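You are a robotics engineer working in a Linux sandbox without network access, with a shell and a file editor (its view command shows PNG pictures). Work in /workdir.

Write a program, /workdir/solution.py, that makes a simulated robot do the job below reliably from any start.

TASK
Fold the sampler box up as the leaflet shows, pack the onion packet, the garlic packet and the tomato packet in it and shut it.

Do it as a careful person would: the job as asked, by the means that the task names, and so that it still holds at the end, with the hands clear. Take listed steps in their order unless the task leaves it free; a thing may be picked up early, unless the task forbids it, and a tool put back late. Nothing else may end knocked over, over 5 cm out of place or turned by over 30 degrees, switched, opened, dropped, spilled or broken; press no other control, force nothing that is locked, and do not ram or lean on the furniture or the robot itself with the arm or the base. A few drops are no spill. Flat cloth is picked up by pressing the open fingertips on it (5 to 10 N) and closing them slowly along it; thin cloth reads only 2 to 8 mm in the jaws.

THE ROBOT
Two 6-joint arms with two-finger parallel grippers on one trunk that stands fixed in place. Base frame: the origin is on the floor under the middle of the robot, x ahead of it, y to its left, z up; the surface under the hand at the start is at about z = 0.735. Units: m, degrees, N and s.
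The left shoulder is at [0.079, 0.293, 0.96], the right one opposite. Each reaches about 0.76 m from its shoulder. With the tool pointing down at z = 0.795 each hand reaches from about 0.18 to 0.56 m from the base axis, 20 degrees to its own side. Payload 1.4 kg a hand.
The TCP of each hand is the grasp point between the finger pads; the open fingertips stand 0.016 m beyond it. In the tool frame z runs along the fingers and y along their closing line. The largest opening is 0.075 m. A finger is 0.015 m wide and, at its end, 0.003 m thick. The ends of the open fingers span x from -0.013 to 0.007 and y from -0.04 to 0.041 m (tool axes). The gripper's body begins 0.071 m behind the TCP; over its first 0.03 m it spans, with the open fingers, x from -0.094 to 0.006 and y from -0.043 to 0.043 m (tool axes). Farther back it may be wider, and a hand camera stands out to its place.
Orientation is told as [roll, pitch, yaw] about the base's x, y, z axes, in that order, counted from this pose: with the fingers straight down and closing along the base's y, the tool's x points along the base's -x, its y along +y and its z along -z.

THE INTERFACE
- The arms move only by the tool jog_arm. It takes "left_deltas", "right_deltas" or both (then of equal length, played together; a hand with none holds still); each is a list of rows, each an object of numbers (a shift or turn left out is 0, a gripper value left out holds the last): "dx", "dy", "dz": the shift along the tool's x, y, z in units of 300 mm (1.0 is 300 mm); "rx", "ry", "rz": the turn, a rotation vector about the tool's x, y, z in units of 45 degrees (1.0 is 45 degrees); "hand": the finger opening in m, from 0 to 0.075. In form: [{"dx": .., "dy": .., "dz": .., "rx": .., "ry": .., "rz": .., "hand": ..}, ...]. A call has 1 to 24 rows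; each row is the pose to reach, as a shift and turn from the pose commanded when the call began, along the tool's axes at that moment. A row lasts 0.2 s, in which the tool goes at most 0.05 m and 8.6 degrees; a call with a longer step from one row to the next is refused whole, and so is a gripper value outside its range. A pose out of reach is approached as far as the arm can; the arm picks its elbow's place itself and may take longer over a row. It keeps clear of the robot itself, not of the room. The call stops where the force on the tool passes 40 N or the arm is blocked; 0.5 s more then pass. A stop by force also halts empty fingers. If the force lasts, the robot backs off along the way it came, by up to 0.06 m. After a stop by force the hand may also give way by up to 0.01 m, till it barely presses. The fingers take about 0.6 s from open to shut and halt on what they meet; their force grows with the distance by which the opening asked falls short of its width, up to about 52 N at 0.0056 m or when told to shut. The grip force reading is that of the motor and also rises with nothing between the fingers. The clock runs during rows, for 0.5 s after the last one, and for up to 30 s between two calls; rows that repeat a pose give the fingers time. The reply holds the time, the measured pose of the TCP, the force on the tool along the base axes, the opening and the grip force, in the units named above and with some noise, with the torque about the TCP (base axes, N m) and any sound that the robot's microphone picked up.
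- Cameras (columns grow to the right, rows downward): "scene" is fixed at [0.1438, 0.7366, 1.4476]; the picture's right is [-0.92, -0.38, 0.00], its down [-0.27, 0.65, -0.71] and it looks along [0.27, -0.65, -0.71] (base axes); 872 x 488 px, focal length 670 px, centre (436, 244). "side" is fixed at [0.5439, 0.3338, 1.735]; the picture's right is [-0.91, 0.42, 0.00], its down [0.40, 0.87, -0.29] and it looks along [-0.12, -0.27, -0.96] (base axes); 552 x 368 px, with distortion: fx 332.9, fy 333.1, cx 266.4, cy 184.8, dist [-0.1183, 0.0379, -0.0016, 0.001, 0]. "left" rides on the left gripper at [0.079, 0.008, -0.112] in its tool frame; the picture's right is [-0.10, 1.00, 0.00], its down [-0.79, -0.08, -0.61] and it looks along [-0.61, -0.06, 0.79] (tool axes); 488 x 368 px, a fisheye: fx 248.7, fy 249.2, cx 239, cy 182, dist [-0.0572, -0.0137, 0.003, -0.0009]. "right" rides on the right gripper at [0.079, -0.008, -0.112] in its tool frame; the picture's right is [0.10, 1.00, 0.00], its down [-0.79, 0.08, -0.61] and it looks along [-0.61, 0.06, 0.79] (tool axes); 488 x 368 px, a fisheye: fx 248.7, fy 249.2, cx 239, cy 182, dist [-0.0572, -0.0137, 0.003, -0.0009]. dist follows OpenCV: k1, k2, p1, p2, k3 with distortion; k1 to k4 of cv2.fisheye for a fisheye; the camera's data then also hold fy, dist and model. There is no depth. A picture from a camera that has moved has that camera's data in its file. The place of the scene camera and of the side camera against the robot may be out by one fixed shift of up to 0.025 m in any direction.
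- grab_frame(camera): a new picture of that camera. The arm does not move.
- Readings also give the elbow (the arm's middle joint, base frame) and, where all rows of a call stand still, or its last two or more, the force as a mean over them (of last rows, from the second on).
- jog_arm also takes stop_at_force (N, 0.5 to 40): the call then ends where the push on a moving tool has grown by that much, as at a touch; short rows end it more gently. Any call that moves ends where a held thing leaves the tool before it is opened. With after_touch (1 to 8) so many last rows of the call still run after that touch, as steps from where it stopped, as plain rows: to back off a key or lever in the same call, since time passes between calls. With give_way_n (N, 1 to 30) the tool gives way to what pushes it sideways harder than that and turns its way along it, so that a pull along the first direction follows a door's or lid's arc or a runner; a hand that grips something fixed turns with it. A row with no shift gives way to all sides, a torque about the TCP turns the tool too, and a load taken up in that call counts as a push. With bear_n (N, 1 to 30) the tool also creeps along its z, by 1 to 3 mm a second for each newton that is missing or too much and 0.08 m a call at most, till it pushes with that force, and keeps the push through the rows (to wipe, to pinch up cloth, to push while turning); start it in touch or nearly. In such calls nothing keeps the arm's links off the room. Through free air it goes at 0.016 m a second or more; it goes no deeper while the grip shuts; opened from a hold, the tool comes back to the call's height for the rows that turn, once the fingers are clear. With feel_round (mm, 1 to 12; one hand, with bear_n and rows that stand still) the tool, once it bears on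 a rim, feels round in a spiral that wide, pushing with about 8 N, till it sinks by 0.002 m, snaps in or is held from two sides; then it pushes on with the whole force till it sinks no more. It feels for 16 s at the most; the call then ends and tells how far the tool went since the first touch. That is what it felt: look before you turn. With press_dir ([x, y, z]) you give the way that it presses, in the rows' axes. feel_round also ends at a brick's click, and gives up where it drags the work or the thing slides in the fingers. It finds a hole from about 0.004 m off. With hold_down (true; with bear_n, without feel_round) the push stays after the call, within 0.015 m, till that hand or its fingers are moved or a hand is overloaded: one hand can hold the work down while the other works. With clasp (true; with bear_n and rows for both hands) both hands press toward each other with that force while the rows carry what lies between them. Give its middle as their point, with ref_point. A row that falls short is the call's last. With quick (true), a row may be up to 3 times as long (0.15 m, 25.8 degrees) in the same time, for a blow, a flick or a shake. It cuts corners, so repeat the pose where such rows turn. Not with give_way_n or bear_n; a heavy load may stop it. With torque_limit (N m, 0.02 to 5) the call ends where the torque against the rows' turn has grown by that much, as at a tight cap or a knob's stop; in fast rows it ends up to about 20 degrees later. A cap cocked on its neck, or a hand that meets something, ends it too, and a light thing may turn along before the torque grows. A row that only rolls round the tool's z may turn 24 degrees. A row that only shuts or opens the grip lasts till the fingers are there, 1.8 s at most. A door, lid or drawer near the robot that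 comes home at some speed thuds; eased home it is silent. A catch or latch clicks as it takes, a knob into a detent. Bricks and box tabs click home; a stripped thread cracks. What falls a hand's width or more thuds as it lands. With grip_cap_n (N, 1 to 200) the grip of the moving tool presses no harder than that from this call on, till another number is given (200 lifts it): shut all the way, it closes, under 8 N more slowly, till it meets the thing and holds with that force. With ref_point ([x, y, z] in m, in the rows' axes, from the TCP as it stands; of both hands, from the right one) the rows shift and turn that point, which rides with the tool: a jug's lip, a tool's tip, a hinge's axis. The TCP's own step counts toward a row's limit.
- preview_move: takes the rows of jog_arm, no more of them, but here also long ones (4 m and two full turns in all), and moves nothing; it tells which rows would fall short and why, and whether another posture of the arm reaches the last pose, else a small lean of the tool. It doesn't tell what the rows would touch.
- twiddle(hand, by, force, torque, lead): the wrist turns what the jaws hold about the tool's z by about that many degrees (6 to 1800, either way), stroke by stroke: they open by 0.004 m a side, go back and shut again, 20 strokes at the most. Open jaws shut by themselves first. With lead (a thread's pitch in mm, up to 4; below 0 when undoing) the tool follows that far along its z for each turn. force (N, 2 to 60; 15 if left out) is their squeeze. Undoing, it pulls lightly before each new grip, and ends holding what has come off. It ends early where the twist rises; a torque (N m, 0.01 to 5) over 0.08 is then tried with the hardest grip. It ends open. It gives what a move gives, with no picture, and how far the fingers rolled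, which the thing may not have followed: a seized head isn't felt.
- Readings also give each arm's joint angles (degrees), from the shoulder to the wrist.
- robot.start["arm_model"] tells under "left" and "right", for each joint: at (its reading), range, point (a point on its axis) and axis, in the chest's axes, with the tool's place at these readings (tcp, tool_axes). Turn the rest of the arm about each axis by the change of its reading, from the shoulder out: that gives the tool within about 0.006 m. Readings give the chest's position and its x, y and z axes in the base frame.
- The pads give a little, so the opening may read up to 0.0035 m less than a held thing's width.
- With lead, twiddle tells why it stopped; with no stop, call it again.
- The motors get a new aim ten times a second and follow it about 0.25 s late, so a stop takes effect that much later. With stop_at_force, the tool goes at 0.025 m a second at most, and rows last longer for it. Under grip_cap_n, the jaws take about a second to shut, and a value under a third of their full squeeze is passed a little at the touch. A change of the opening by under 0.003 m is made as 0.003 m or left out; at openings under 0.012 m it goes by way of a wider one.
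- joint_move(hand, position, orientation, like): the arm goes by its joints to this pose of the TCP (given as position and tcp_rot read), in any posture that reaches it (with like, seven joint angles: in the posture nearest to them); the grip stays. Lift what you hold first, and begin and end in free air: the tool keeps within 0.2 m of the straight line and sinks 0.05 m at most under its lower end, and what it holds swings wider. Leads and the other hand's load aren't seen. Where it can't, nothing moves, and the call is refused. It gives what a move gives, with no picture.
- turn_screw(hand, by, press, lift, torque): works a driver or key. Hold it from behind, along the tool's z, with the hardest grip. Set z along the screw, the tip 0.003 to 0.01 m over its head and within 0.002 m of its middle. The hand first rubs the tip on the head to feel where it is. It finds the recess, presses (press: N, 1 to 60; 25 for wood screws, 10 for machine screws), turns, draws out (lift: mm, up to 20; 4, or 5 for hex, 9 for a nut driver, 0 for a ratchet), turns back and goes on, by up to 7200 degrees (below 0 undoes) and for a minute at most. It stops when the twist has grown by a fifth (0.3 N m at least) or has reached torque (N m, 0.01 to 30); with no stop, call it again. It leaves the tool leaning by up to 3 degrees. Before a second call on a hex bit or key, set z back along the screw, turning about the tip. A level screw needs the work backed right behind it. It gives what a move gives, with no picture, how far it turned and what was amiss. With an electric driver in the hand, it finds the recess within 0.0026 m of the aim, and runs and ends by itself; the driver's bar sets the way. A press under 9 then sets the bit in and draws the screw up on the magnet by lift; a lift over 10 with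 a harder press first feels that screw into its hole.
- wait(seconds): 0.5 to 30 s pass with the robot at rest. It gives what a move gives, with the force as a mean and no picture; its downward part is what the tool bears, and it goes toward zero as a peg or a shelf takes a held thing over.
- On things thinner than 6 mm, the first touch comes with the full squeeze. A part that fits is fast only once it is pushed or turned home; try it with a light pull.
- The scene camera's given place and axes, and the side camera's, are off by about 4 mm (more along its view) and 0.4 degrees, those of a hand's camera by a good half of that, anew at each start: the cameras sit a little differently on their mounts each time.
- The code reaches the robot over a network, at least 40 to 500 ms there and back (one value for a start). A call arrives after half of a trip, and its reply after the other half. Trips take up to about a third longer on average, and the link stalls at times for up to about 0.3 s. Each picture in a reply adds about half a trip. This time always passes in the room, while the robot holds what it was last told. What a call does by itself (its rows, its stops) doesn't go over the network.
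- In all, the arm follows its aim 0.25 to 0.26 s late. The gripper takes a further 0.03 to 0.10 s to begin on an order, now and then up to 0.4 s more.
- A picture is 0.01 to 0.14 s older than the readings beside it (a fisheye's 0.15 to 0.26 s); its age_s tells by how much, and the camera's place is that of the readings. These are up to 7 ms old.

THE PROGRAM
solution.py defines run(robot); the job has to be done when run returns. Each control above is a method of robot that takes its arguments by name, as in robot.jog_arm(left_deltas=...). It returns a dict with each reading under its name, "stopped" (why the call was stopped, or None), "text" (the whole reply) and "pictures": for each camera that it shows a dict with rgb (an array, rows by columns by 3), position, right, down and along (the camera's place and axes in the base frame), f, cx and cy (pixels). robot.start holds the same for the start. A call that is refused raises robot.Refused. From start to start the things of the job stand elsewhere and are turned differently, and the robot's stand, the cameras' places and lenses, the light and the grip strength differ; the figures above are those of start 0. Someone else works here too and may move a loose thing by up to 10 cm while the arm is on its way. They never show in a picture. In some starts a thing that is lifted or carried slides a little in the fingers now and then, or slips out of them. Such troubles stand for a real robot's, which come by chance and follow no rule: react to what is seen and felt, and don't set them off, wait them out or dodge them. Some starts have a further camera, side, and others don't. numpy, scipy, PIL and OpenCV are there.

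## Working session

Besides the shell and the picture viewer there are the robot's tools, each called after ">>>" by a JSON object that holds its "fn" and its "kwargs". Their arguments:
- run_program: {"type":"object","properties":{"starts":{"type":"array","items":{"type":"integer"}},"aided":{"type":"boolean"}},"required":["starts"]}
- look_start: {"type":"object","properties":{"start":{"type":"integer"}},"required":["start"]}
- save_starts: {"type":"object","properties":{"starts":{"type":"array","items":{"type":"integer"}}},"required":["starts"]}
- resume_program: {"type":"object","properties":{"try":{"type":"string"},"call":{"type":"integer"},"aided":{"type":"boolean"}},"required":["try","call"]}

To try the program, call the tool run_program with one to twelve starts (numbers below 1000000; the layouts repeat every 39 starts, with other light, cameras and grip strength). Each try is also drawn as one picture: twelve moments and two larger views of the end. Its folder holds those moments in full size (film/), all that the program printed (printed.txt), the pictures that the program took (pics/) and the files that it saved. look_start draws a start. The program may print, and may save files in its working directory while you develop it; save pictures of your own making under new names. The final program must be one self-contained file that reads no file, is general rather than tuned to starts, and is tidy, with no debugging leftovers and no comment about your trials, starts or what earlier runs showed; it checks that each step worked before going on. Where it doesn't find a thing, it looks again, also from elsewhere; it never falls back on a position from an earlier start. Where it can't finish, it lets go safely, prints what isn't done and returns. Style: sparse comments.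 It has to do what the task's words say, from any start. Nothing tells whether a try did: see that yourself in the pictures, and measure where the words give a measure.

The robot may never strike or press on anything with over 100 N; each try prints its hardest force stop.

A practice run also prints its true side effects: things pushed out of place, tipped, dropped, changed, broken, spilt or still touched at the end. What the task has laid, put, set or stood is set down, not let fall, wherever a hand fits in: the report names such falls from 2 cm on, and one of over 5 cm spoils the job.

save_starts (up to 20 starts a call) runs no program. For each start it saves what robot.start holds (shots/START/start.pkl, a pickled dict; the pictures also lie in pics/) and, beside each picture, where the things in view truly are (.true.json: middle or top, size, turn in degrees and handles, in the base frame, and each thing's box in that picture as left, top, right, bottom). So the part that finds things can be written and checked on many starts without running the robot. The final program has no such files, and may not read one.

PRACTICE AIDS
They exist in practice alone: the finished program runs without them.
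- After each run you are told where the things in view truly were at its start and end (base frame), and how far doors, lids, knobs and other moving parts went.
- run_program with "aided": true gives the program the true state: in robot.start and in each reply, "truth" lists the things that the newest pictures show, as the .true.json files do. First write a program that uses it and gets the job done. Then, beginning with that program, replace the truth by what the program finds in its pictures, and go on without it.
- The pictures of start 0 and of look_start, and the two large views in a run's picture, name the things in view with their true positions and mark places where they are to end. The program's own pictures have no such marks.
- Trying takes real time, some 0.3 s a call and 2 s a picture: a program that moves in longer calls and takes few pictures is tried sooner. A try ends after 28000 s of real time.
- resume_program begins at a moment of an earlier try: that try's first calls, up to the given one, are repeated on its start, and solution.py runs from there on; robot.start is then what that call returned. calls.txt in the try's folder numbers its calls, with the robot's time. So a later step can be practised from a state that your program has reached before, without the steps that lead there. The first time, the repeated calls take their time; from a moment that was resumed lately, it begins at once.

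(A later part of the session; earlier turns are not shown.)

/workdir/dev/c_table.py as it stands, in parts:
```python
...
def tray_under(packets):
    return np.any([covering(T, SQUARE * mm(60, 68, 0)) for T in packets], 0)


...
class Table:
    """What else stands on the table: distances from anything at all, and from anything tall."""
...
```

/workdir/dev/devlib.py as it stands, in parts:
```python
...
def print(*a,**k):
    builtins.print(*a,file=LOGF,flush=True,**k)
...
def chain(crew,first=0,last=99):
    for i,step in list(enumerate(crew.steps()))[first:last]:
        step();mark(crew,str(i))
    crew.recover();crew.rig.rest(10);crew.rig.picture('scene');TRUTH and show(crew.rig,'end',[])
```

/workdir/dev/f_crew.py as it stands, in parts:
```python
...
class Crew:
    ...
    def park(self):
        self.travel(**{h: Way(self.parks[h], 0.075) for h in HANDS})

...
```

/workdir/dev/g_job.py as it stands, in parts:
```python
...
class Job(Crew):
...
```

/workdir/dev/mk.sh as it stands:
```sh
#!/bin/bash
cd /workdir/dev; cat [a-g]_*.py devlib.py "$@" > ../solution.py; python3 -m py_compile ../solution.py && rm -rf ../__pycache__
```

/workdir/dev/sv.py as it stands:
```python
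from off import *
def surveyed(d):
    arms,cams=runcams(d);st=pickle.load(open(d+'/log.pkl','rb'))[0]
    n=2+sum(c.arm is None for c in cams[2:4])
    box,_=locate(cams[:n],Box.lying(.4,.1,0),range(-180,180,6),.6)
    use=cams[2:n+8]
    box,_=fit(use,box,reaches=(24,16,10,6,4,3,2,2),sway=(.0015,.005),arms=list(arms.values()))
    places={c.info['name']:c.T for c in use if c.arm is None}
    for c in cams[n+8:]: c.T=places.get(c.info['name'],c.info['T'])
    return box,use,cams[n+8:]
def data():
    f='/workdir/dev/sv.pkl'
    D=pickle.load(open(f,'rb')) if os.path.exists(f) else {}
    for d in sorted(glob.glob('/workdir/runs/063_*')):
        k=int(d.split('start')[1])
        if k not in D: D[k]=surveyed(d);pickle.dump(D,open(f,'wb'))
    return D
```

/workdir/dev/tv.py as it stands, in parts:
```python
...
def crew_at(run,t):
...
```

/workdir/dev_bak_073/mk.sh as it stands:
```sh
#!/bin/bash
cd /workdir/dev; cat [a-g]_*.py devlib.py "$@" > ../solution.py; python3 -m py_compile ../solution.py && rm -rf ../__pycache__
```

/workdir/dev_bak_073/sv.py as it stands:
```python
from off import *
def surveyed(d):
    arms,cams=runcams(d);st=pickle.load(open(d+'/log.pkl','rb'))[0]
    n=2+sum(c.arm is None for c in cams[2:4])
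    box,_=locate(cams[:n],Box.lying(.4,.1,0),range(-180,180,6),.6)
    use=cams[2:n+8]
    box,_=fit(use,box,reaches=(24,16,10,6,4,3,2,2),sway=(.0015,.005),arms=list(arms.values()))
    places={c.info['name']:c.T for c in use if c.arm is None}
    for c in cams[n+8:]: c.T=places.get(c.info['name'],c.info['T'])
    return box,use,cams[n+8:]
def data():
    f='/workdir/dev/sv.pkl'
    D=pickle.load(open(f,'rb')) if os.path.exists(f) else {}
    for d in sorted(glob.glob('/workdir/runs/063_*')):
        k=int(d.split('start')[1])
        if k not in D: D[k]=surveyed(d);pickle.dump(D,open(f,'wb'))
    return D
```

```bash
cd /workdir/dev; cat e_plan.py; cat c_table.py
```

```text
# ---------------------------------------------------------------- choosing strokes and places

def other(hand):
    return HANDS[1 - HANDS.index(hand)]


HOLD_AXES = [(0.0, leaning(np.eye(4), yaw)) for yaw in range(0, 360, 45)]
HOLD_AXES += [((lean / 75) ** 2, rot(EZ, way) @ leaning(np.eye(4), yaw, lean))
              for lean in (18, 35) for way in range(0, 360, 45) for yaw in range(0, 360, 45)]


class Holds:
    """Poses at which the second hand may pin the card down with a force, or else stand in the way of the box."""

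    def __init__(self, poses, costs, down):
        self.poses, self.costs, self.down = np.array(poses), np.array(costs), down

    def cleared(self, states):
        flat, hand = [n for n in NAMES if all(abs(b.angles.get(m, 0)) < 4 for b in states for m in lineage(n))], balls(0)
        clear = np.min([off_card(box, carry(self.poses, hand[:, :3]), hand[:, 3], flat + ([] if self.down else STANDING)) for box in states], 0)
        tips = carry(self.poses, TIP)
        keep = (clear > 0.003) & ((np.min([PANELS[n].outside(tips) for n in flat], 0) < -0.008) | (not self.down))
        return Holds(self.poses[keep], (self.costs + np.maximum(1 - clear / 0.02, 0) ** 2 / 3)[keep], self.down)

    def beside(self, hold, way):
        """What the second hand does at a Way of the first: it stays, or touches the Way's (point, direction, force)."""
        if way.aid is None:
            return Way(hold, 0, -self.down * EZ - way.force * [0.4, 0.4, 0])
        point, direction, force = way.aid
        return Way(touching(hold[:3, :3], point + EX * carry(hold, TIP)[0], direction), 0, force)


def pins(xs, ys, down):
    R = np.array([R for _, R in HOLD_AXES])
    return Holds(np.concatenate([standing(R, mm(x, y, 3) + TABLE * EZ) for x in xs for y in ys]),
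                 [cost for cost, _ in HOLD_AXES] * len(xs) * len(ys), down)


def backstops():
    poses, costs = [], []
    for x, yaw, lean, side in itertools.product((-25, 0, 25), range(0, 360, 45), (6, 14), (-24, -12, 0, 12, 24)):
        R = leaning(np.eye(4), yaw, -lean, side)
        P = carry(touching(R, np.zeros(3), EY), skin(0))
        if P[P[:, 2] < 0.056, 1].max() < 0.009 and P[(P[:, 2] > 0.015) & (P[:, 2] < 0.025), 1].max() > -0.0025:
            poses.append(touching(rot(EX, 10) @ R, mm(x, -72.5, 36) + TABLE * EZ, EY))
            costs.append((side / 60) ** 2 + abs(x) / 200)
    return Holds(poses, costs, 0)


class Task:
    """Strokes that would each do one step, and the ways in which the other hand may hold the box meanwhile."""

    def __init__(self, touch, strokes, holds=None, hands=HANDS):
        self.name, self.touch, self.hands, self.strokes, costs, keys = touch[0], touch, hands, [], [], []
        for cost, legs in strokes:
            ways = [way for leg in legs for way in leg]
            clear = min(hand_off_card(w.box, w.T, w.jaw, touch=touch) for w in ways[1::2])
            if clear > 0.002:
                self.strokes.append(legs)
                costs.append(cost + 0.6 * max(1 - clear / 0.012, 0) ** 2)
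                work = [way for leg in legs[2:-1] for way in leg]
                far = max(work, key=lambda w: gap(ways[1].T, w.T)[1] / 300 + gap(ways[1].T, w.T)[0])
                keys.append([ways[0].free(0.045 * EZ), ways[-1].free(0.035 * EZ), ways[1], work[len(work) // 4],
                             work[len(work) // 2], far, max(work, key=lambda w: np.linalg.norm(w.force))])
        self.costs, self.rated, self.pairs = np.array(costs), {}, {}
        self.T, self.wrench = (np.array([[getattr(w, k) for w in ways] for ways in keys]) for k in ('T', 'wrench'))
        if keys:
            aided = [w for w in ways if w.aid]
            self.aided = aided and [max(aided, key=lambda w: w.aid[0][2]), max(aided, key=lambda w: w.aid[2][1])]
            self.jaw, self.holds = keys[0][2].jaw, holds and holds.cleared([w.box for w in keys[0][2:6]])

    def pair_costs(self, i):
        """What each hold costs beside one stroke, by the distance between the two hands."""
        if i not in self.pairs:
            def spheres(T, jaw):
                return np.concatenate([carry(T, balls(jaw)[:, :3]), np.broadcast_to(balls(jaw)[:, 3:], T.shape[:-2] + (20, 1))], -1)
            between = apart(spheres(self.holds.poses, 0), spheres(self.T[i], self.jaw).reshape(-1, 4))
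            self.pairs[i] = np.where(between > 0.02, self.holds.costs + np.maximum(1 - between / 0.06, 0) ** 2, np.inf)
        return self.pairs[i]

    def options(self, crew, place, limit=2.5):
        """For the box at a place: (cost, hand, stroke's number, hold) for the best few strokes, cheapest first."""
        G, found = planar(place), []
        for hand in self.hands if self.strokes else ():
            arm, T = crew.arms[hand], G @ self.T
            near = np.flatnonzero(posture(arm, T)[1].min(1) > 4)
            if not len(near):
                continue
            wrench = (self.wrench[near].reshape(-1, 3) @ G[:3, :3].T).reshape(len(near), -1, 6)
            costs, spheres = exerting(arm, T[near], wrench, self.jaw)
            costs = costs.max(1) + self.costs[near] + crew.table.hindrance(T[near], spheres[:, :, 0], self.jaw)
            ranks = [k for k in np.argsort(costs)[:6] if costs[k] < limit]
            helper, holds = crew.arms[other(hand)], self.holds
            if not holds:
                parked = limb(helper, crew.parks[helper.name], 0.075)[1]
                found += [(costs[k], hand, near[k], None) for k in ranks if apart(spheres[k], parked).min() > 0.02]
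            elif ranks and len(holds.poses):
                H = G @ holds.poses
                spare = np.minimum(posture(helper, H)[1], posture(helper, shifted(H, 0.06 * EZ))[1])
                reach = np.where(spare > 4, np.maximum(1 - spare / 25, 0) ** 2, np.inf)
                for k in ranks:
                    rough = reach + self.pair_costs(near[k])
                    few = np.argsort(rough)[:90:2]
                    few = few[rough[few] + costs[k] < min([limit] + [f[0] + 0.3 for f in found])]
                    if not len(few):
                        continue
                    effort, pinning = exerting(helper, H[few], np.r_[-1.15 * holds.down * EZ, 0, 0, 0], 0)
                    between = apart(pinning, np.swapaxes(spheres[k], 0, 1).reshape(2, -1, 4)).min(1)
                    between = np.minimum(between, apart(limb(helper, shifted(H[few], 0.06 * EZ), 0)[1], spheres[k, :2, 0].reshape(-1, 4)))
                    for way in self.aided:
                        more, aiding = exerting(helper, G @ [holds.beside(holds.poses[j], way).T for j in few], np.r_[G[:3, :3] @ way.aid[2], 0, 0, 0], 0)
                        effort, between = np.maximum(effort, more), np.minimum(between, apart(aiding[:, 0], spheres[k, :, 0].reshape(-1, 4)))
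                    total = costs[k] + effort + holds.costs[few] + np.maximum(1 - between / 0.06, 0) ** 2
                    total += crew.table.hindrance(H[few, None], pinning[:, :1], 0) + np.where(between > 0.02, 0, np.inf)
                    found += [(total[j], hand, near[k], holds.poses[few[j]]) for j in np.argsort(total)[:2] if total[j] < limit]
        return sorted(found, key=lambda f: f[0])

    def cost(self, crew, place):
        key = tuple(np.round(place, 3))
        if key not in self.rated:
            self.rated[key] = min([f[0] for f in self.options(crew, place)], default=9)
        return self.rated[key]


def nip_task(box, name, top):
    box, touch = box.home, [name, PANELS[name].parent]
    if name == 'inner wall':
        box, touch = box.bent({'wall top': 0, name: box.slope(name) - box.angles['front wall']}), touch + ['front wall']
    if box.angles[name] < 4.5:
        return Task(touch, nips(break_crease, box.bent({name: 0}), name))
    milder = nips(fold_over, box, name, 130, 0.42) if 'side' in name and box.angles[name] < 62 else []
    return Task(touch, nips(fold_over, box, name, top) + [(cost + 0.6, legs) for cost, legs in milder])


def ear_task(box, name, top):
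    rest, radius, strokes = box.angles[name], 1000 * PANELS[name].depth - 11, []
    if rest < 30:
        for end, a, b, flip in itertools.product((148, 125, 90) if 'back' in name else (125, 90), (-10, 20), (-10, 12, 30), (1, -1)):
            cost = (a / 70) ** 2 + (b / 80) ** 2 + abs(a - b) / 200 + max(125 - end, 0) / 60
            strokes.append((cost, twist_ear(box.home, name, radius, (a, b), flip, end)))
    else:
        strokes = [((lean / 45) ** 2, push_ear(box.home, name, rot(EZ, way) @ leaning(np.eye(4), yaw, lean), top))
                   for lean, way in [(0, 0)] + [(18, way) for way in range(0, 360, 90)] for yaw in range(0, 360, 45)]
    return Task([name], strokes, pins((-60, 0, 60), (-140, -95, -35, 35, 95, 150, 215), 14))


def lift_task(box):
    strokes = [((tilt / 60) ** 2 + abs(spot) / 300 + (100 - upright) / 80, lift_front(box.home, spot, tilt, flip, upright))
               for spot, tilt, flip, upright in itertools.product((-40, 0, 40), (-25, 0, 25), (1, -1), (85, 100))]
    return Task(['inner wall', 'wall top'], strokes, pins((-45, 0, 45), (-15, 12), 20))


def roll_task(box):
    strokes = [((side / 40) ** 2 + abs(spot) / 300, roll_front(box.home, spot, side, yaw))
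               for spot in (-15, 0, 15) for side in (-15, 0, 15) for yaw in (0, 180)]
    return Task([*FRONT, 'floor'], strokes, pins((-60, -30, 0, 30, 60), (15, 40), 18))


def click_task(box):
    return Task(FRONT, [((lean / 40) ** 2 + (side / 40) ** 2 + abs(x) / 300, press(box.home, leaning(np.eye(4), yaw, lean, side), mm(x, -64.5, 50), 25))
                        for x, yaw, lean, side in itertools.product((-30, 0, 30), (90, 270), (0, 15, -15), (0, 15, -15))])


def back_task(box):
    holds = pins((-55, -20, 20, 55), (-15, 10, 35), 16)
    if box.slope('lid') > 12:
        return Task(['lid', 'lid flap'], [((lean / 80) ** 2 + (side / 40) ** 2 + abs(x) / 300, push_back(box.home, leaning(np.eye(4), yaw, lean, side), x))
                                          for x, yaw, lean, side in itertools.product((-30, 0, 30), (0, 180, 225, 270, 315), (18, 32), (0, 15, -15))], holds)
    strokes = [((75 - top) / 100 + (top + b - a) / 400, lift_lid(box.home, side + ' lid wing', top, (a, top + b), flip))
               for top, side, a, b, flip in itertools.product((75, 54), SIDES, (-25, -5, 15), (-45, -30, -15), (1, -1)) if top + b > a]
    return Task(['left lid wing', 'right lid wing'], strokes, holds)


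def pack_tasks(crew, packet, slot, stacked):
    """For each good grip on a packet, the task of laying it in the box. A packet taken askew turns to fit the jaws."""
    grips, tasks = [], []
    for (hand, arm), yaw, tilt in itertools.product(crew.arms.items(), (90, 270), (0, 14, -14, 28, -28, 40, -40, 48, -48)):
        skews = np.array(list(itertools.product((0, 12, -12, 24, -24), (0, 8, -8))))
        takes = np.array([taking(yaw, tilt, *skew) for skew in skews])
        T = np.stack([shifted(packet @ takes, z * EZ) for z in (0, 0.08)], 1)
        costs, spheres = exerting(arm, T, np.zeros(6), 0.075)
        costs = costs.max(1) + (tilt / 50) ** 2 + ((skews / [30, 12]) ** 2).sum(1)
        clear = (spheres[:, 0, 0, 9:19] @ [0, 0, 1, -1]).min(1) > packet[2, 3] + 0.008
        costs[~clear | (hand_off_card(crew.box, T[:, 0], 0.075) < 0) | (crew.table.overhead(spheres[:, 0, 0]) < 0)] = np.inf
        grips.append((costs.min(), hand, yaw, tilt, takes[costs.argmin()]))
    for cost, hand, yaw, tilt, take in sorted(grips, key=lambda grip: grip[0])[:6]:
        if cost < 4:
            strokes = [(min(cost, 1) / 2, lay_packet(crew.box.home, taking(yaw, tilt), turn, slot, stacked)) for turn in (0, 180)]
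            tasks.append(Task(['floor', 'left side', 'right side'], strokes, hands=[hand]))
            tasks[-1].take = take
    return tasks


def shut_task(box):
    strokes = [((side / 40) ** 2 + abs(x) / 300, shut_lid(box.home, x, side, yaw))
               for x, yaw, side in itertools.product((-25, 0, 25), (0, 180), (0, 14, -14, 28, -28))]
    return Task(['lid', 'lid flap', 'back wall'], strokes, backstops())


def handles(box):
    return [side for side in SIDES if box.angles[side + ' side'] > 55]


def slide_task(box, route):
    """Lead the box along a row of places by a raised side; until there is one, drag it under a fingertip."""
    G, strokes = inv(planar(box.place)), []
    for side in handles(box):
        name = side + ' side'
        boxes = [Box(G @ Box.lying(*place).T, {**box.angles, name: max(86, box.angles[name])}) for place in route]
        for y, tilt, flip in itertools.product((-25, 0, 25), (-25, 0, 25), (1, -1)):
            ways = [Way(grasp(b, name, (SIDES[side] * 129, y), tilt, flip), box=b) for b in boxes]
            strokes.append(((tilt / 70) ** 2 + abs(y) / 300, leading(ways, (0.044, 0.04), 25, speed=0.05, turn=20)))
    if strokes:
        return Task(['left side', 'right side'], strokes)
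    shifts = (route - route[0])[::2] * [1, 1, 0] @ G[:3, :3].T
    strokes = [(cost + np.hypot(x, y) / 300, drag(box.home, R, mm(x, y, 3), shifts))
               for x, y in ((0, 0), (-60, 0), (60, 0), (0, -95), (0, 95), (0, 170)) for cost, R in HOLD_AXES[:72:3]]
    return Task(['floor', 'front wall', 'back wall', 'lid'], strokes)


PLACES = np.mgrid[0.31:0.54:0.035, -0.1:0.37:0.045, -180:180:18].reshape(3, -1).T
SHIFTS = np.mgrid[-0.12:0.13:0.03, -0.15:0.16:0.03, 0:1].reshape(3, -1).T


def shift_to(place, targets):
    step = targets - place
    step[..., 2] = wrap(step[..., 2])
    return step


def route_to(table, box, target):
    """Places along which the box gets to a target without meeting anything, or None."""
    share, step = np.linspace(0, 1, 33)[:, None], shift_to(box.place, target)
    bows = np.array([(x, y, turn * step[2]) for x in (0, -0.035, 0.035) for y in (0, 0.04, 0.09, 0.14) for turn in (0, -0.2, 0.2)])
    routes = box.place + share * step + np.sin(np.pi * share) * bows[:, None]
    room = table.clearance(box, routes)
    wanted = np.minimum(0.035, np.minimum(room[0, 0] + 0.1 * share[:, 0], room[0, -1] + 0.1 * share[::-1, 0]))
    lack = np.maximum(wanted - room, 0).max(1)
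    best = (lack * 12 + np.hypot(bows[:, 0], bows[:, 1]) + 0.01 * (bows[:, 2] != 0)).argmin()
    return routes[best, ::4] if lack[best] < 0.014 else None


def stations(crew, tasks):
    """Places for the box at which at least one of the tasks goes well, the best for all of them first."""
    places = PLACES if handles(crew.box) else crew.box.place + SHIFTS
    places = places[crew.table.clearance(crew.box, places) > 0.022]
    step = shift_to(crew.box.place, places)
    effort, found = np.hypot(step[:, 0], step[:, 1]) + (step[:, 2] / 130) ** 2, []
    for i in np.argsort(effort):
        if found and effort[i] > min(found)[0] - 0.45 * len(tasks):
            break
        costs = np.array([task.cost(crew, places[i]) for task in tasks])
        if costs.min() < 1.8:
            found.append((effort[i] + np.minimum(costs, 1.4).sum() + max(costs.min() - 0.7, 0) * 2, i))
    return [places[i] for _, i in sorted(found)]


# ---------------------------------------------------------------- the table and the packets

PACKETS = {'onion': 2, 'garlic': 1, 'tomato': 0}
TRAY_TOP = TABLE + 0.006


def packet_print(name, yaw, cell):
    """What a packet shows from above in red, green and blue: three of its rings and its label, and nothing round them."""
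    n = int(0.056 / cell)
    x, y = np.tensordot(rot(EZ, -yaw)[:2, :2], np.mgrid[-n:n + 1, -n:n + 1] * cell * 1000, 1)
    parts = [(0, np.hypot(x + 11.4, y - 2.5) - 11), (0, np.hypot(x - 11.8, y + 6.6) - 11), (1, np.hypot(x + 13.2, y + 19.5) - 11.5),
             (PACKETS[name], np.maximum(np.abs(x) - 21, np.abs(y - 24) - 10))]
    inks = np.zeros(x.shape + (3,), np.float32)
    for ink, beyond in parts:
        inks[..., ink] += np.clip(0.5 - beyond / 4, 0, 1)
    return (1.6 * inks - 0.6 * ((np.abs(x) < 27) & (np.abs(y) < 44))[..., None]).astype(np.float32) / inks.sum()


def find_packet(cams, name, around, radius, cell=0.002, height=TRAY_TOP):
    """The pose of a packet's underside, with x across it, and how well the pictures match it (1 at best)."""
    n = int((radius + 0.056) / cell)
    grid = np.mgrid[-n:n + 1, -n:n + 1, 0:1].reshape(3, 2 * n + 1, -1).transpose(1, 2, 0) * cell + [*around[:2], height + 0.014]
    views = [cam.sample(grid, cam.inks()) for cam in cams]
    seen = np.maximum(sum(valid * 1.0 for valid, _ in views), 1)
    inks = (sum(inks * valid[..., None] for valid, inks in views) / seen[..., None]).astype(np.float32)

    def match(yaw):
        _, score, _, (j, i) = cv2.minMaxLoc(cv2.matchTemplate(inks, packet_print(name, yaw, cell), cv2.TM_CCORR))
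        return score, yaw, i + int(0.056 / cell), j + int(0.056 / cell)
    yaw = max(map(match, range(-180, 180, 12)))[1]
    score, yaw, i, j = max(map(match, yaw + np.arange(-8, 8.1, 2)))
    return pose(rot(EZ, yaw), (*grid[i, j, :2], height)), score


def covering(T, V):
    """The cells of the plan that a convex outline V covers under a transform."""
    cells = np.zeros(Plan.X.shape, np.uint8)
    return cv2.fillConvexPoly(cells, np.int32(Plan.cells(carry(T, V))[:, ::-1] * 16), 1, shift=4) > 0


def tray_under(packets):
    return np.any([covering(T, SQUARE * mm(60, 68, 0)) for T in packets], 0)


def map_table(cams, box, packets):
    """Lines that most views agree on give the table's near edge and the foot of what stands at its back."""
    slopes = []
    for cam in cams:
        valid, light = cam.sample(Plan.POINTS, cam.layers()[1])
        slope = np.abs([cv2.Sobel(light, -1, 0, 1), cv2.Sobel(light, -1, 1, 0)]) / 8
        slopes.append(np.ma.array(np.minimum(slope, 0.06), mask=[cv2.erode(np.uint8(valid), None) == 0] * 2))
    across, along = np.ma.median(np.ma.array(slopes), 0).filled(0.06)
    tray = tray_under(packets)
    known = cv2.dilate(np.uint8(tray | np.any([covering(box.frames[n], PANELS[n].V) for n in NAMES], 0)), np.ones((9, 9))) > 0
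    line = np.ma.array(cv2.GaussianBlur(across, (1, 5), 1), mask=known)
    line = np.min([np.ma.median(line[:, (Plan.Y[0] > a) & (Plan.Y[0] < b)], 1).filled(1) for a, b in ((-0.3, 0.1), (0.1, 0.45), (0.47, 0.64))], 0)
    xs = Plan.X[:, 0]
    edge = max([0.13, *xs[(line > 0.012) & (xs < 0.42)]]) - 0.004
    busy = (cv2.GaussianBlur(np.hypot(across, along), (0, 0), 2) > 0.022) & ~known & (Plan.X > 0.52) & (np.abs(Plan.Y - 0.16) < 0.46)
    _, labels, stats, _ = cv2.connectedComponentsWithStats(np.uint8(busy))
    return Table(edge, tray, np.maximum.accumulate(busy & (stats[labels, cv2.CC_STAT_AREA] > 250), 0))


class Table:
    """What else stands on the table: distances from anything at all, and from anything tall."""

    def __init__(self, edge, tray, tall):
        self.edge, self.tray, self.tall, self.taken = edge, tray, tall, tall
        self.add(tray)

    def add(self, cells):
        self.taken = self.taken | cells
        self.room, self.headroom = (cv2.distanceTransform(np.uint8(~m), cv2.DIST_L2, 5) * Plan.CELL for m in (self.taken, self.tall))

    @staticmethod
    def at(grid, P):
        i, j = np.moveaxis(np.clip(Plan.cells(P).round().astype(int), 0, np.array(grid.shape) - 1), -1, 0)
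        return grid[i, j]

    def hindrance(self, T, spheres, jaw):
        """inf for strokes T[n, k] in which a finger would miss the table or meet a thing on it, or the arm would."""
        tips = carry(T, np.array([fingertip(jaw, 1), fingertip(jaw, -1)]))
        bad = (tips[..., 2] < TABLE + 0.003) & (tips[..., 0] < self.edge + 0.015)
        bad |= (tips[..., 2] < TABLE + 0.035) & (self.at(self.room, tips) < 0.012)
        body = spheres[..., 9:19, :]
        height = body[..., 2] - body[..., 3] - TABLE
        low = (height < 0.012) | ((height < 0.04) & (self.at(self.room, body) < body[..., 3] + 0.005))
        return np.where(bad.any((1, 2)) | low.any((1, 2)) | (self.overhead(spheres).min(1) < 0), np.inf, 0)

    def overhead(self, spheres):
        return (self.at(self.headroom, spheres) - spheres[..., 3] + 0.15 * (spheres[..., 2] - TABLE) - 0.01).min(-1)

    def clearance(self, box, places):
        """How much room the box would have at each of the places."""
        G, home = planar(places), box.home
        rim, floor = carry(G, home.cloud()[::3]), carry(G, PANELS['floor'].V)
        return np.minimum(np.minimum(self.at(self.room, rim), rim[..., 0] - 0.12).min(-1), floor[..., 0].min(-1) - self.edge + 0.03)
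```

```bash
cd /workdir/dev; cat off.py | head -30; cat > conv.py <<'E'
from sv import *
D=pickle.load(open('lays.pkl','rb'))
for k,(b,P,t) in D.items():
    if not hasattr(t,'tray'):
        D[k]=(b,P,Table(t.edge,tray_under(P.values()),t.tall))
pickle.dump(D,open('lays.pkl','wb'))
E
python3 conv.py; cat > t19.py <<'E'
from tv import *
import time
for run,t in (('064_start4',816.4),('064_start14',833.4)):
    c,LOG=crew_at(run,t)
    c.rig.allowed=lambda **k:True
    c.rig.follow=lambda d:print({h:len(v) for h,v in d.items()})
    t0=time.time();c.park();print(time.time()-t0)
E
python3 t19.py
```

```text
import sys,os,glob,json,pickle,time
sys.path.insert(0,'/workdir')
for _f in sorted(glob.glob('/workdir/dev/[a-g]_*.py')): exec(compile(open(_f).read(),_f,'exec'))
from rect import truth
np.set_printoptions(precision=1,suppress=True,linewidth=180)
def start(i): return pickle.load(open(f'/workdir/shots/{i}/start.pkl','rb'))
def draw(cam,box,s=1.5):
    im=cv2.resize(cam.rgb,None,fx=s,fy=s);e=Edges(cam,box);o,st,cl=e.search(1.5)
    for u,f,x in zip(e.u,e.free,st): cv2.circle(im,tuple(((u+.5)*s).astype(int)),1,((0,255,0) if f else (0,200,255)) if x>.5 else (255,0,0),-1)
    return im
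def sheet(ims,cols,name='/workdir/pics/r.png'):
    H=min(i.shape[0] for i in ims);ims=[cv2.resize(i,(i.shape[1]*H//i.shape[0],H),interpolation=cv2.INTER_AREA) for i in ims]
    rows=[np.hstack(ims[i:i+cols]) for i in range(0,len(ims),cols)];W=max(r.shape[1] for r in rows)
    cv2.imwrite(name,np.vstack([np.pad(r,((0,0),(0,W-r.shape[1]),(0,0))) for r in rows])[...,::-1])
def loadpic(f):
    d=json.load(open(f[:-4]+'.json'));d['rgb']=cv2.imread(f)[...,::-1].copy();return d
def runcams(d):
    """cameras of a run, as they were made in it"""
    st,LOG,CAMS=pickle.load(open(d+'/log.pkl','rb'))[:3];fs=[f for f in sorted(glob.glob(d+'/pics/*.png'),key=lambda f:int(os.path.basename(f).split('_')[0])) if not os.path.basename(f).startswith('000_')]
    arms={h:Arm(h,st) for h in HANDS};out=[]
    for f,c in zip(fs,CAMS):
        e=[e for e in LOG if e['r']['t']<=c['t']][-1]
        for a in arms.values(): a.read(e['r'])
        cam=Camera(loadpic(f),arms.get(c['name']));cam.links=c['links'];cam.info=c;cam.file=f;out.append(cam)
    return arms,out
def truebox(th):
    t=th['sampler box'];return Box.lying(*t['centre'][:2],t['yaw'],{n:th.get('sampler box '+n,{}).get('now',0.) for n in NAMES[1:]})
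{'left': 14, 'right': 14}
0.08036541938781738
{'left': 25, 'right': 25}
0.17366933822631836
```

```bash
cd /workdir/dev; cat a_core.py
```

```text
"""Fold the sampler box, pack the three packets in it and shut it."""
import contextlib
import copy
import heapq
import itertools
from functools import lru_cache

import numpy as np
import cv2
from scipy.ndimage import map_coordinates
from scipy.spatial.transform import Rotation as Rot

TABLE = 0.735
HANDS = ('left', 'right')
DOWN = np.diag([-1.0, 1.0, -1.0])
JOINTS = [0, 1, 3, 4, 5, 6]
EX, EY, EZ = np.eye(3)
STIFFNESS = np.array([80.0, 80, 80, 10, 10, 10])
LAG = np.radians([[-0.27, -1.05, -1.1, -0.75, -0.65, -0.6], [0.27, 1.05, 0.7, 0.7, 0.65, 0.65]])
TIP = np.array([0, 0, 0.016])
SQUARE = np.array([(1, 1, 0), (1, -1, 0), (-1, -1, 0), (-1, 1, 0)])


class Trouble(Exception):
    pass


# ---------------------------------------------------------------- geometry

def unit(v):
    v = np.asarray(v, float)
    return v / (np.linalg.norm(v, axis=-1, keepdims=True) + 1e-12)


def skew(v):
    return np.array([[0, -v[2], v[1]], [v[2], 0, -v[0]], [-v[1], v[0], 0.0]])


def turned(axis, radians):
    k, a = skew(axis), np.asarray(radians)[..., None, None]
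    return np.eye(3) + np.sin(a) * k + (1 - np.cos(a)) * (k @ k)


def expm(w):
    a = np.sqrt(w[0] ** 2 + w[1] ** 2 + w[2] ** 2) + 1e-15
    return turned(w / a, a)


def logm(R):
    v = np.array([R[2, 1] - R[1, 2], R[0, 2] - R[2, 0], R[1, 0] - R[0, 1]]) / 2
    s, c = np.linalg.norm(v), (np.trace(R) - 1) / 2
    if c < -0.99:
        return Rot.from_matrix(R).as_rotvec()
    return v if s < 1e-9 else v * np.arctan2(s, c) / s


def rot(axis, degrees):
    return turned(unit(axis), np.radians(degrees))


def pose(R=np.eye(3), p=(0, 0, 0)):
    T = np.zeros(np.broadcast_shapes(R.shape[:-2], np.shape(p)[:-1]) + (4, 4))
    T[..., :3, :3], T[..., :3, 3], T[..., 3, 3] = R, p, 1
    return T


def planar(place):
    """The transforms for places (x, y, yaw) on the table."""
    x, y, yaw = np.moveaxis(np.asarray(place, float), -1, 0)
    return pose(turned(EZ, np.radians(yaw)), np.stack([x, y, 0 * x], -1))


def inv(T):
    return pose(T[:3, :3].T, -T[:3, :3].T @ T[:3, 3])


def carry(T, P):
    """Points P[n, 3], or one point, as they lie under the transforms T[..., 4, 4]."""
    return P @ np.swapaxes(T[..., :3, :3], -1, -2) + (T[..., None, :3, 3] if np.ndim(P) > 1 else T[..., :3, 3])


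def about(point, axis, degrees):
    R = rot(axis, degrees)
    return pose(R, point - R @ point)


def shifted(T, d):
    return pose(T[..., :3, :3], T[..., :3, 3] + d)


def blend(A, B, s):
    return pose(expm(s * logm(B[:3, :3] @ A[:3, :3].T)) @ A[:3, :3], A[:3, 3] + s * (B[:3, 3] - A[:3, 3]))


def gap(A, B):
    return np.linalg.norm(A[:3, 3] - B[:3, 3]), np.degrees(np.linalg.norm(logm(A[:3, :3].T @ B[:3, :3])))


def wrap(degrees):
    return (degrees + 180) % 360 - 180


def mm(*v):
    return np.array(v, float) / 1000


def axes(along, side):
    """Tool axes with the fingers pointing along `along` and tool x as near to `side` as may be."""
    z = unit(along)
    x = unit(np.asarray(side, float) - z * np.dot(side, z))
    return np.column_stack([x, np.cross(z, x), z])


# ---------------------------------------------------------------- arms

class Way:
    """A point of a path: tool pose, opening, the force to exert at the tool's point `at`, the box as it will be.
    `order` is the opening to ask for where the jaws are to squeeze; `aid` tells the other hand's part (see Holds)."""

    def __init__(self, T, jaw=0.0, force=(0, 0, 0), box=None, at=TIP, speed=None, torque=0, order=None, aid=None):
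        self.T, self.jaw, self.force, self.box, self.at, self.speed = T, jaw, np.array(force, float), box, at, speed
        self.torque, self.order, self.aid = np.zeros(3) + torque, order, aid
        self.wrench = np.r_[force, np.cross(T[:3, :3] @ at, force) + torque]

    @property
    def grip(self):
        return self.jaw if self.order is None else self.order

    def but(self, **changes):
        return Way(**{**{k: v for k, v in vars(self).items() if k != 'wrench'}, **changes})

    def moved(self, G):
        return self.but(T=G @ self.T, force=G[:3, :3] @ self.force, torque=G[:3, :3] @ self.torque)

    def free(self, shift=(0, 0, 0)):
        return Way(shifted(self.T, shift), self.jaw, box=self.box, order=self.order)

    def back(self, distance):
        return self.free(distance * unit(EZ - self.T[:3, 2]))


class Arm:
    """Kinematics of one arm, its commanded pose and what is known of its errors."""

    def __init__(self, name, start):
        model, chest = start['arm_model'][name], np.array(start['chest position'])
        self.name = name
        self.at = np.radians(model['at'])[JOINTS]
        self.limits = np.radians(model['range'])[JOINTS]
        self.points = np.array(model['point'])[JOINTS] + chest
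        self.axes = unit(np.array(model['axis'])[JOINTS])
        self.home = pose(Rot.from_matrix(np.array(model['tool_axes']).T).as_matrix(), np.array(model['tcp']) + chest)
        self.offset, self.seat = np.zeros(6), np.eye(4)
        self.lag = LAG.copy()
        self.read(start)
        self.let_go()

    def read(self, reply):
        n = self.name
        self.seen = pose(Rot.from_euler('xyz', reply[n + '_tcp_rot'], degrees=True).as_matrix() @ DOWN, reply[n + '_position'])
        coarse = np.radians(reply[n + '_joint angles'])[JOINTS]
        self.q = (coarse + self.ik(self.seen, coarse)[0]) / 2
        self.opening = reply[n + '_opening']
        self.force = np.array(reply.get(n + '_mean force', reply[n + '_force']))

    def fk(self, q, jacobian=False):
        R, t, A, P = np.broadcast_to(np.eye(3), q.shape[:-1] + (3, 3)), 0, [], []
        for axis, point, turn in zip(self.axes, self.points, np.moveaxis(q - self.at, -1, 0)):
            A.append(R @ axis)
            P.append(R @ point + t)
            R = R @ turned(axis, turn)
            t = P[-1] - R @ point
        T = pose(R, t) @ self.home
        if not jacobian:
            return T
        A, D = np.stack(A, -1), T[..., :3, 3:] - np.stack(P, -1)
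        return T, np.concatenate([np.cross(A, D, axis=-2), A], -2)

    def ik(self, T, q):
        for _ in range(40):
            now, J = self.fk(q, True)
            e = np.r_[T[:3, 3] - now[:3, 3], logm(T[:3, :3] @ now[:3, :3].T)]
            if np.abs(e).max() < 2e-5:
                return q, True
            step = np.linalg.solve(J.T @ J + 1e-5 * np.eye(6), J.T @ e)
            q = q + step * min(1, 0.4 / np.abs(step).max())
        return q, False

    def joints_for(self, T, q):
        q, ok = self.ik(T, q + self.offset)
        return q - self.offset, ok

    def reaching(self, T, q):
        """Joint angles within their limits that put the tool at a pose or close by."""
        q, ok = self.joints_for(T, q)
        within = np.clip(q, self.limits[:, 0] + 0.02, self.limits[:, 1] - 0.02)
        if not ok or np.abs(within - q).max() > 0.12:
            raise Trouble('the %s arm cannot reach %s' % (self.name, np.round(T[:3, 3], 3)))
        return within

    @property
    def tool(self):
        return self.fk(self.q + self.offset)

    @property
    def goal(self):
        return self.fk(self.q_goal + self.offset)

    def lead(self, way):
        return np.where(way > 0, self.lag[1], -self.lag[0]) * way

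    def learn(self):
        """At rest in free air, each joint's error shows how it lags here in the direction it last went."""
        self.lag = np.clip(self.lag + (np.outer([-1, 1], self.way) > 0.9) * (self.q_goal - self.q), LAG - 0.02, LAG + 0.02)

    def row(self, T):
        D = inv(self.cmd) @ T
        return dict(zip(('dx', 'dy', 'dz', 'rx', 'ry', 'rz'), np.r_[D[:3, 3] / 0.3, logm(D[:3, :3]) * 4 / np.pi].tolist()))

    def let_go(self):
        """After a call that was cut short the command is about where the arm stands."""
        self.cmd, self.q_cmd, self.q_goal, self.synced = self.seen, self.q, self.q, False
        self.way, self.wrench, self.jaw = np.zeros(6), np.zeros(6), self.opening

    def bearable(self, q, wrench):
        """How far the joints yield to a load, and the share of it at which the arm does not yet count as blocked."""
        J = self.fk(q, True)[1]
        yielding = (J * wrench[..., None]).sum(-2) / STIFFNESS
        share = 1 / np.maximum(1, np.linalg.norm((J[..., :3, :] * yielding[..., None, :]).sum(-1), axis=-1) / 0.095)
        return yielding * share[..., None], share

    def sag(self, q, wrench):
        return self.bearable(q, wrench)[0] if wrench.any() else 0


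class Rig:
    """Moves both arms along paths, leading each joint by the lag that its friction causes."""

    def __init__(self, robot):
        self.robot = robot
        self.arms = {h: Arm(h, robot.start) for h in HANDS}
        self.cameras = [c for c in ('scene', 'side') if c in robot.start['pictures']]
        self.places, self.clicks = {}, 0

    def take(self, reply):
        self.reply = reply
        self.clicks += sum(line.count('click') for line in reply['text'].splitlines() if 'heard' in line)
        for arm in self.arms.values():
            arm.read(reply)
        return reply

    def jump(self, hand, T):
        """An absolute move, after which the commanded pose is known again."""
        arm = self.arms[hand]
        q, _ = arm.joints_for(T, arm.q)
        cmd = arm.fk(q)
        angles = Rot.from_matrix(cmd[:3, :3] @ DOWN).as_euler('xyz', degrees=True)
        try:
            self.take(self.robot.joint_move(hand=hand, position=cmd[:3, 3].tolist(), orientation=angles.tolist()))
        except self.robot.Refused as refusal:
            raise Trouble(str(refusal))
        arm.cmd, arm.q_cmd, arm.q_goal, arm.wrench, arm.synced = cmd, q, q, np.zeros(6), True
        arm.way = np.clip((q - arm.q) / arm.lag[1], -1, 1)

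    def send(self, rows, **options):
        """rows: for each hand a list of (joint command, opening)."""
        count = max(len(r) for r in rows.values())
        rows = {h: r + [r[-1]] * (count - len(r)) for h, r in rows.items()}
        last = {h: (self.arms[h].q_cmd, self.arms[h].cmd) for h in rows}
        steps = {h: [] for h in rows}
        for i in range(count):
            gaps = [gap(last[h][1], self.arms[h].fk(rows[h][i][0])) for h in rows]
            n = int(max(max(d / 0.045, a / 7.8) for d, a in gaps)) + 1
            for h in rows:
                q0, (q1, jaw) = last[h][0], rows[h][i]
                for k in range(1, n + 1):
                    q = q0 + (q1 - q0) * k / n
                    steps[h].append((q, self.arms[h].fk(q), jaw))
                last[h] = steps[h][-1][:2]
        for i in range(0, len(steps[next(iter(rows))]), 24):
            call = {}
            for h in rows:
                arm, call[h + '_deltas'] = self.arms[h], []
                for q, T, jaw in steps[h][i:i + 24]:
                    row = arm.row(T)
                    if abs(jaw - arm.jaw) > 1e-6:
                        row['hand'] = arm.jaw = float(np.clip(jaw, 0, 0.075))
                    call[h + '_deltas'].append(row)
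                arm.q_cmd, arm.cmd = q, T
            reply = self.take(self.robot.jog_arm(**call, **options))
            amiss = reply['stopped'] or next((line for line in reply['text'].splitlines() if 'out of reach' in line), None)
            if amiss:
                for h in rows:
                    self.arms[h].let_go()
                raise Trouble(amiss)

    def move(self, speed=0.12, turn=35, squeeze=None, closing=0.08, **paths):
        """Follow equally long lists of Ways, with one hand or both."""
        last = {h: Way(self.arms[h].goal, self.arms[h].jaw, self.arms[h].wrench[:3]) for h in paths}
        for h in paths:
            last[h].wrench = self.arms[h].wrench
        q, steps = {h: self.arms[h].q_goal for h in paths}, {h: [] for h in paths}
        for ways in zip(*paths.values()):
            ways, seconds = dict(zip(paths, ways)), 0.1
            for h, way in ways.items():
                d, a = gap(last[h].T, way.T)
                d += np.linalg.norm(way.force - last[h].force) / 500
                seconds = max(seconds, d / (way.speed or speed), a / turn, abs(way.grip - last[h].grip) / closing)
            n = int(seconds * 5 + 0.99)
            for h, way in ways.items():
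                arm, old = self.arms[h], last[h]
                for s in np.arange(1, n + 1) / n:
                    q[h] = arm.reaching(blend(old.T, way.T, s), q[h])
                    steps[h].append((q[h], old.grip + (way.grip - old.grip) * s, old.wrench + (way.wrench - old.wrench) * s))
            last = ways
        self.follow(steps, **({'grip_cap_n': squeeze} if squeeze else {}))

    def allowed(self, **paths):
        """Whether the robot would go through these Ways without falling short."""
        call = {}
        for h, ways in paths.items():
            arm, q, call[h + '_deltas'] = self.arms[h], self.arms[h].q_goal, []
            for way in ways[:24]:
                q, _ = arm.joints_for(way.T, q)
                call[h + '_deltas'].append(arm.row(arm.fk(q + arm.sag(q, 1.15 * way.wrench))))
        return 'would fall short' not in self.robot.preview_move(**call)['text']

    def follow(self, steps, **options):
        """steps: for each hand a list of (joint angles, opening, wrench to exert)."""
        rows = {}
        for h in steps:
            arm, rows[h] = self.arms[h], []
            for q, jaw, wrench in steps[h]:
                arm.way = np.clip(arm.way + (q - arm.q_goal) / np.radians(0.12), -1, 1)
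                rows[h].append((q + arm.lead(arm.way) + arm.sag(q, wrench), jaw))
                arm.q_goal, arm.wrench = q, wrench
            rows[h].append(rows[h][-1])
        self.send(rows, **options)

    def grip(self, hand, opening, **options):
        self.send({hand: [(self.arms[hand].q_cmd, opening)] * 2}, **options)

    def rest(self, seconds):
        self.take(self.robot.wait(seconds=seconds))

    def picture(self, camera):
        cam = Camera(self.robot.grab_frame(camera=camera)['pictures'][camera], self.arms.get(camera))
        cam.T = self.places.get(camera, cam.T)
        cam.links = np.vstack([limb(arm, arm.tool, 0)[1][:7] for arm in self.arms.values() if arm is not cam.arm])
        return cam


# ---------------------------------------------------------------- cameras

class Camera:
    def __init__(self, shot, arm=None):
        self.rgb, self.arm = shot['rgb'], arm
        self.lens = {k: shot.get(k) for k in ('f', 'fy', 'cx', 'cy', 'dist', 'model')}
        R = Rot.from_matrix(np.column_stack([shot['right'], shot['down'], shot['along']])).as_matrix()
        self.T = pose(R, shot['position'])
        if arm is not None:
            self.mount = arm.seat @ inv(arm.seen) @ self.T
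            self.q, self.T = arm.q, arm.tool @ self.mount
        self.filtered, self.links = None, []

    def pivot(self):
        return self.T[:3, 3] if self.arm is None else (self.T @ inv(self.mount))[:3, 3]

    def inside(self, u):
        height, width = self.rgb.shape[:2]
        ok = (u[..., 0] > 4) & (u[..., 0] < width - 5) & (u[..., 1] > 4) & (u[..., 1] < height - 5)
        if self.lens['model'] == 'fisheye':
            ok &= np.hypot(u[..., 0] - self.lens['cx'], u[..., 1] - self.lens['cy']) < 0.93 * self.lens['f']
        return ok

    def layers(self):
        """Log pictures of red over blue and of brightness; also finds the table's tint and what counts as dark."""
        if self.filtered is None:
            self.logs = logs = np.log(cv2.GaussianBlur(self.rgb.astype(np.float32), (0, 0), 0.7) + 4)
            self.filtered = warm, light = logs[..., 0] - logs[..., 2], logs.mean(-1)
            u = self.project(np.mgrid[0.3:0.75:0.01, -0.35:0.6:0.01, TABLE:TABLE + 0.5].reshape(3, -1).T)
            col, row = u[self.inside(u)].astype(int).T
            if len(col) < 50:
                row, col = np.mgrid[50:300:10, 100:400:10].reshape(2, -1)
            self.dark = np.percentile(light[row, col], 75) - 0.95
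            lit = light[row, col] > self.dark + 0.3
            self.neutral = np.percentile(warm[row, col][lit], 15) + 0.02
            self.grey = np.median(logs[row, col][lit & (warm[row, col] < self.neutral + 0.1)], 0)
            for *centre, radius in self.links:
                depth = (centre - self.T[:3, 3]) @ self.T[:3, 2]
                if depth > 0.1:
                    cv2.circle(light, tuple(map(int, self.project(centre))), int(1.1 * self.lens['f'] * radius / depth), 0, -1)
        return self.filtered

    def sample(self, P, *layers):
        """Where a grid of points is in plain view, and what the layers have there."""
        u = self.project(P).astype(np.float32)
        light, *values = (cv2.remap(layer, u[..., 0], u[..., 1], cv2.INTER_LINEAR) for layer in (self.layers()[1], *layers))
        return [self.inside(u) & (light > self.dark), *values]

    def inks(self):
        """How red, green and blue each pixel is; grey and card count as none of them."""
        self.layers()
        red, green, blue = np.moveaxis(self.logs - self.grey, -1, 0)
        hue = (red - green) - 0.7 * np.maximum(green - blue, 0)
        return np.clip(np.dstack([hue - 0.14, np.minimum(-hue - 0.14, green - blue), np.minimum(blue - red, blue - green) - 0.1]) / 0.12, 0, 1)

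    def project(self, P):
        x, y, z = np.moveaxis((np.asarray(P) - self.T[:3, 3]) @ self.T[:3, :3], -1, 0)
        lens = self.lens
        if lens['model'] == 'fisheye':
            r = np.hypot(x, y) + 1e-12
            t, k = np.minimum(np.arctan2(r, z), 1.5), lens['dist']
            t2 = t * t
            g = t * (1 + t2 * (k[0] + t2 * (k[1] + t2 * (k[2] + t2 * k[3])))) / r
            u, v = x * g, y * g
        else:
            z = np.maximum(z, 0.01)
            u, v = np.clip(x / z, -1.5, 1.5), np.clip(y / z, -1.5, 1.5)
            if lens['dist'] is not None:
                k1, k2, p1, p2, k3 = lens['dist']
                r2 = u * u + v * v
                g = 1 + r2 * (k1 + r2 * (k2 + r2 * k3))
                u, v = u * g + 2 * p1 * u * v + p2 * (r2 + 2 * u * u), v * g + p1 * (r2 + 2 * v * v) + 2 * p2 * u * v
        return np.stack([lens['f'] * u + lens['cx'], (lens['fy'] or lens['f']) * v + lens['cy']], -1)
```

```bash
cd /workdir/dev; cat > m0.py <<'E'
def main(robot):
    chain(Job(robot))
E
./mk.sh m0.py
```

```text
(no output)
```

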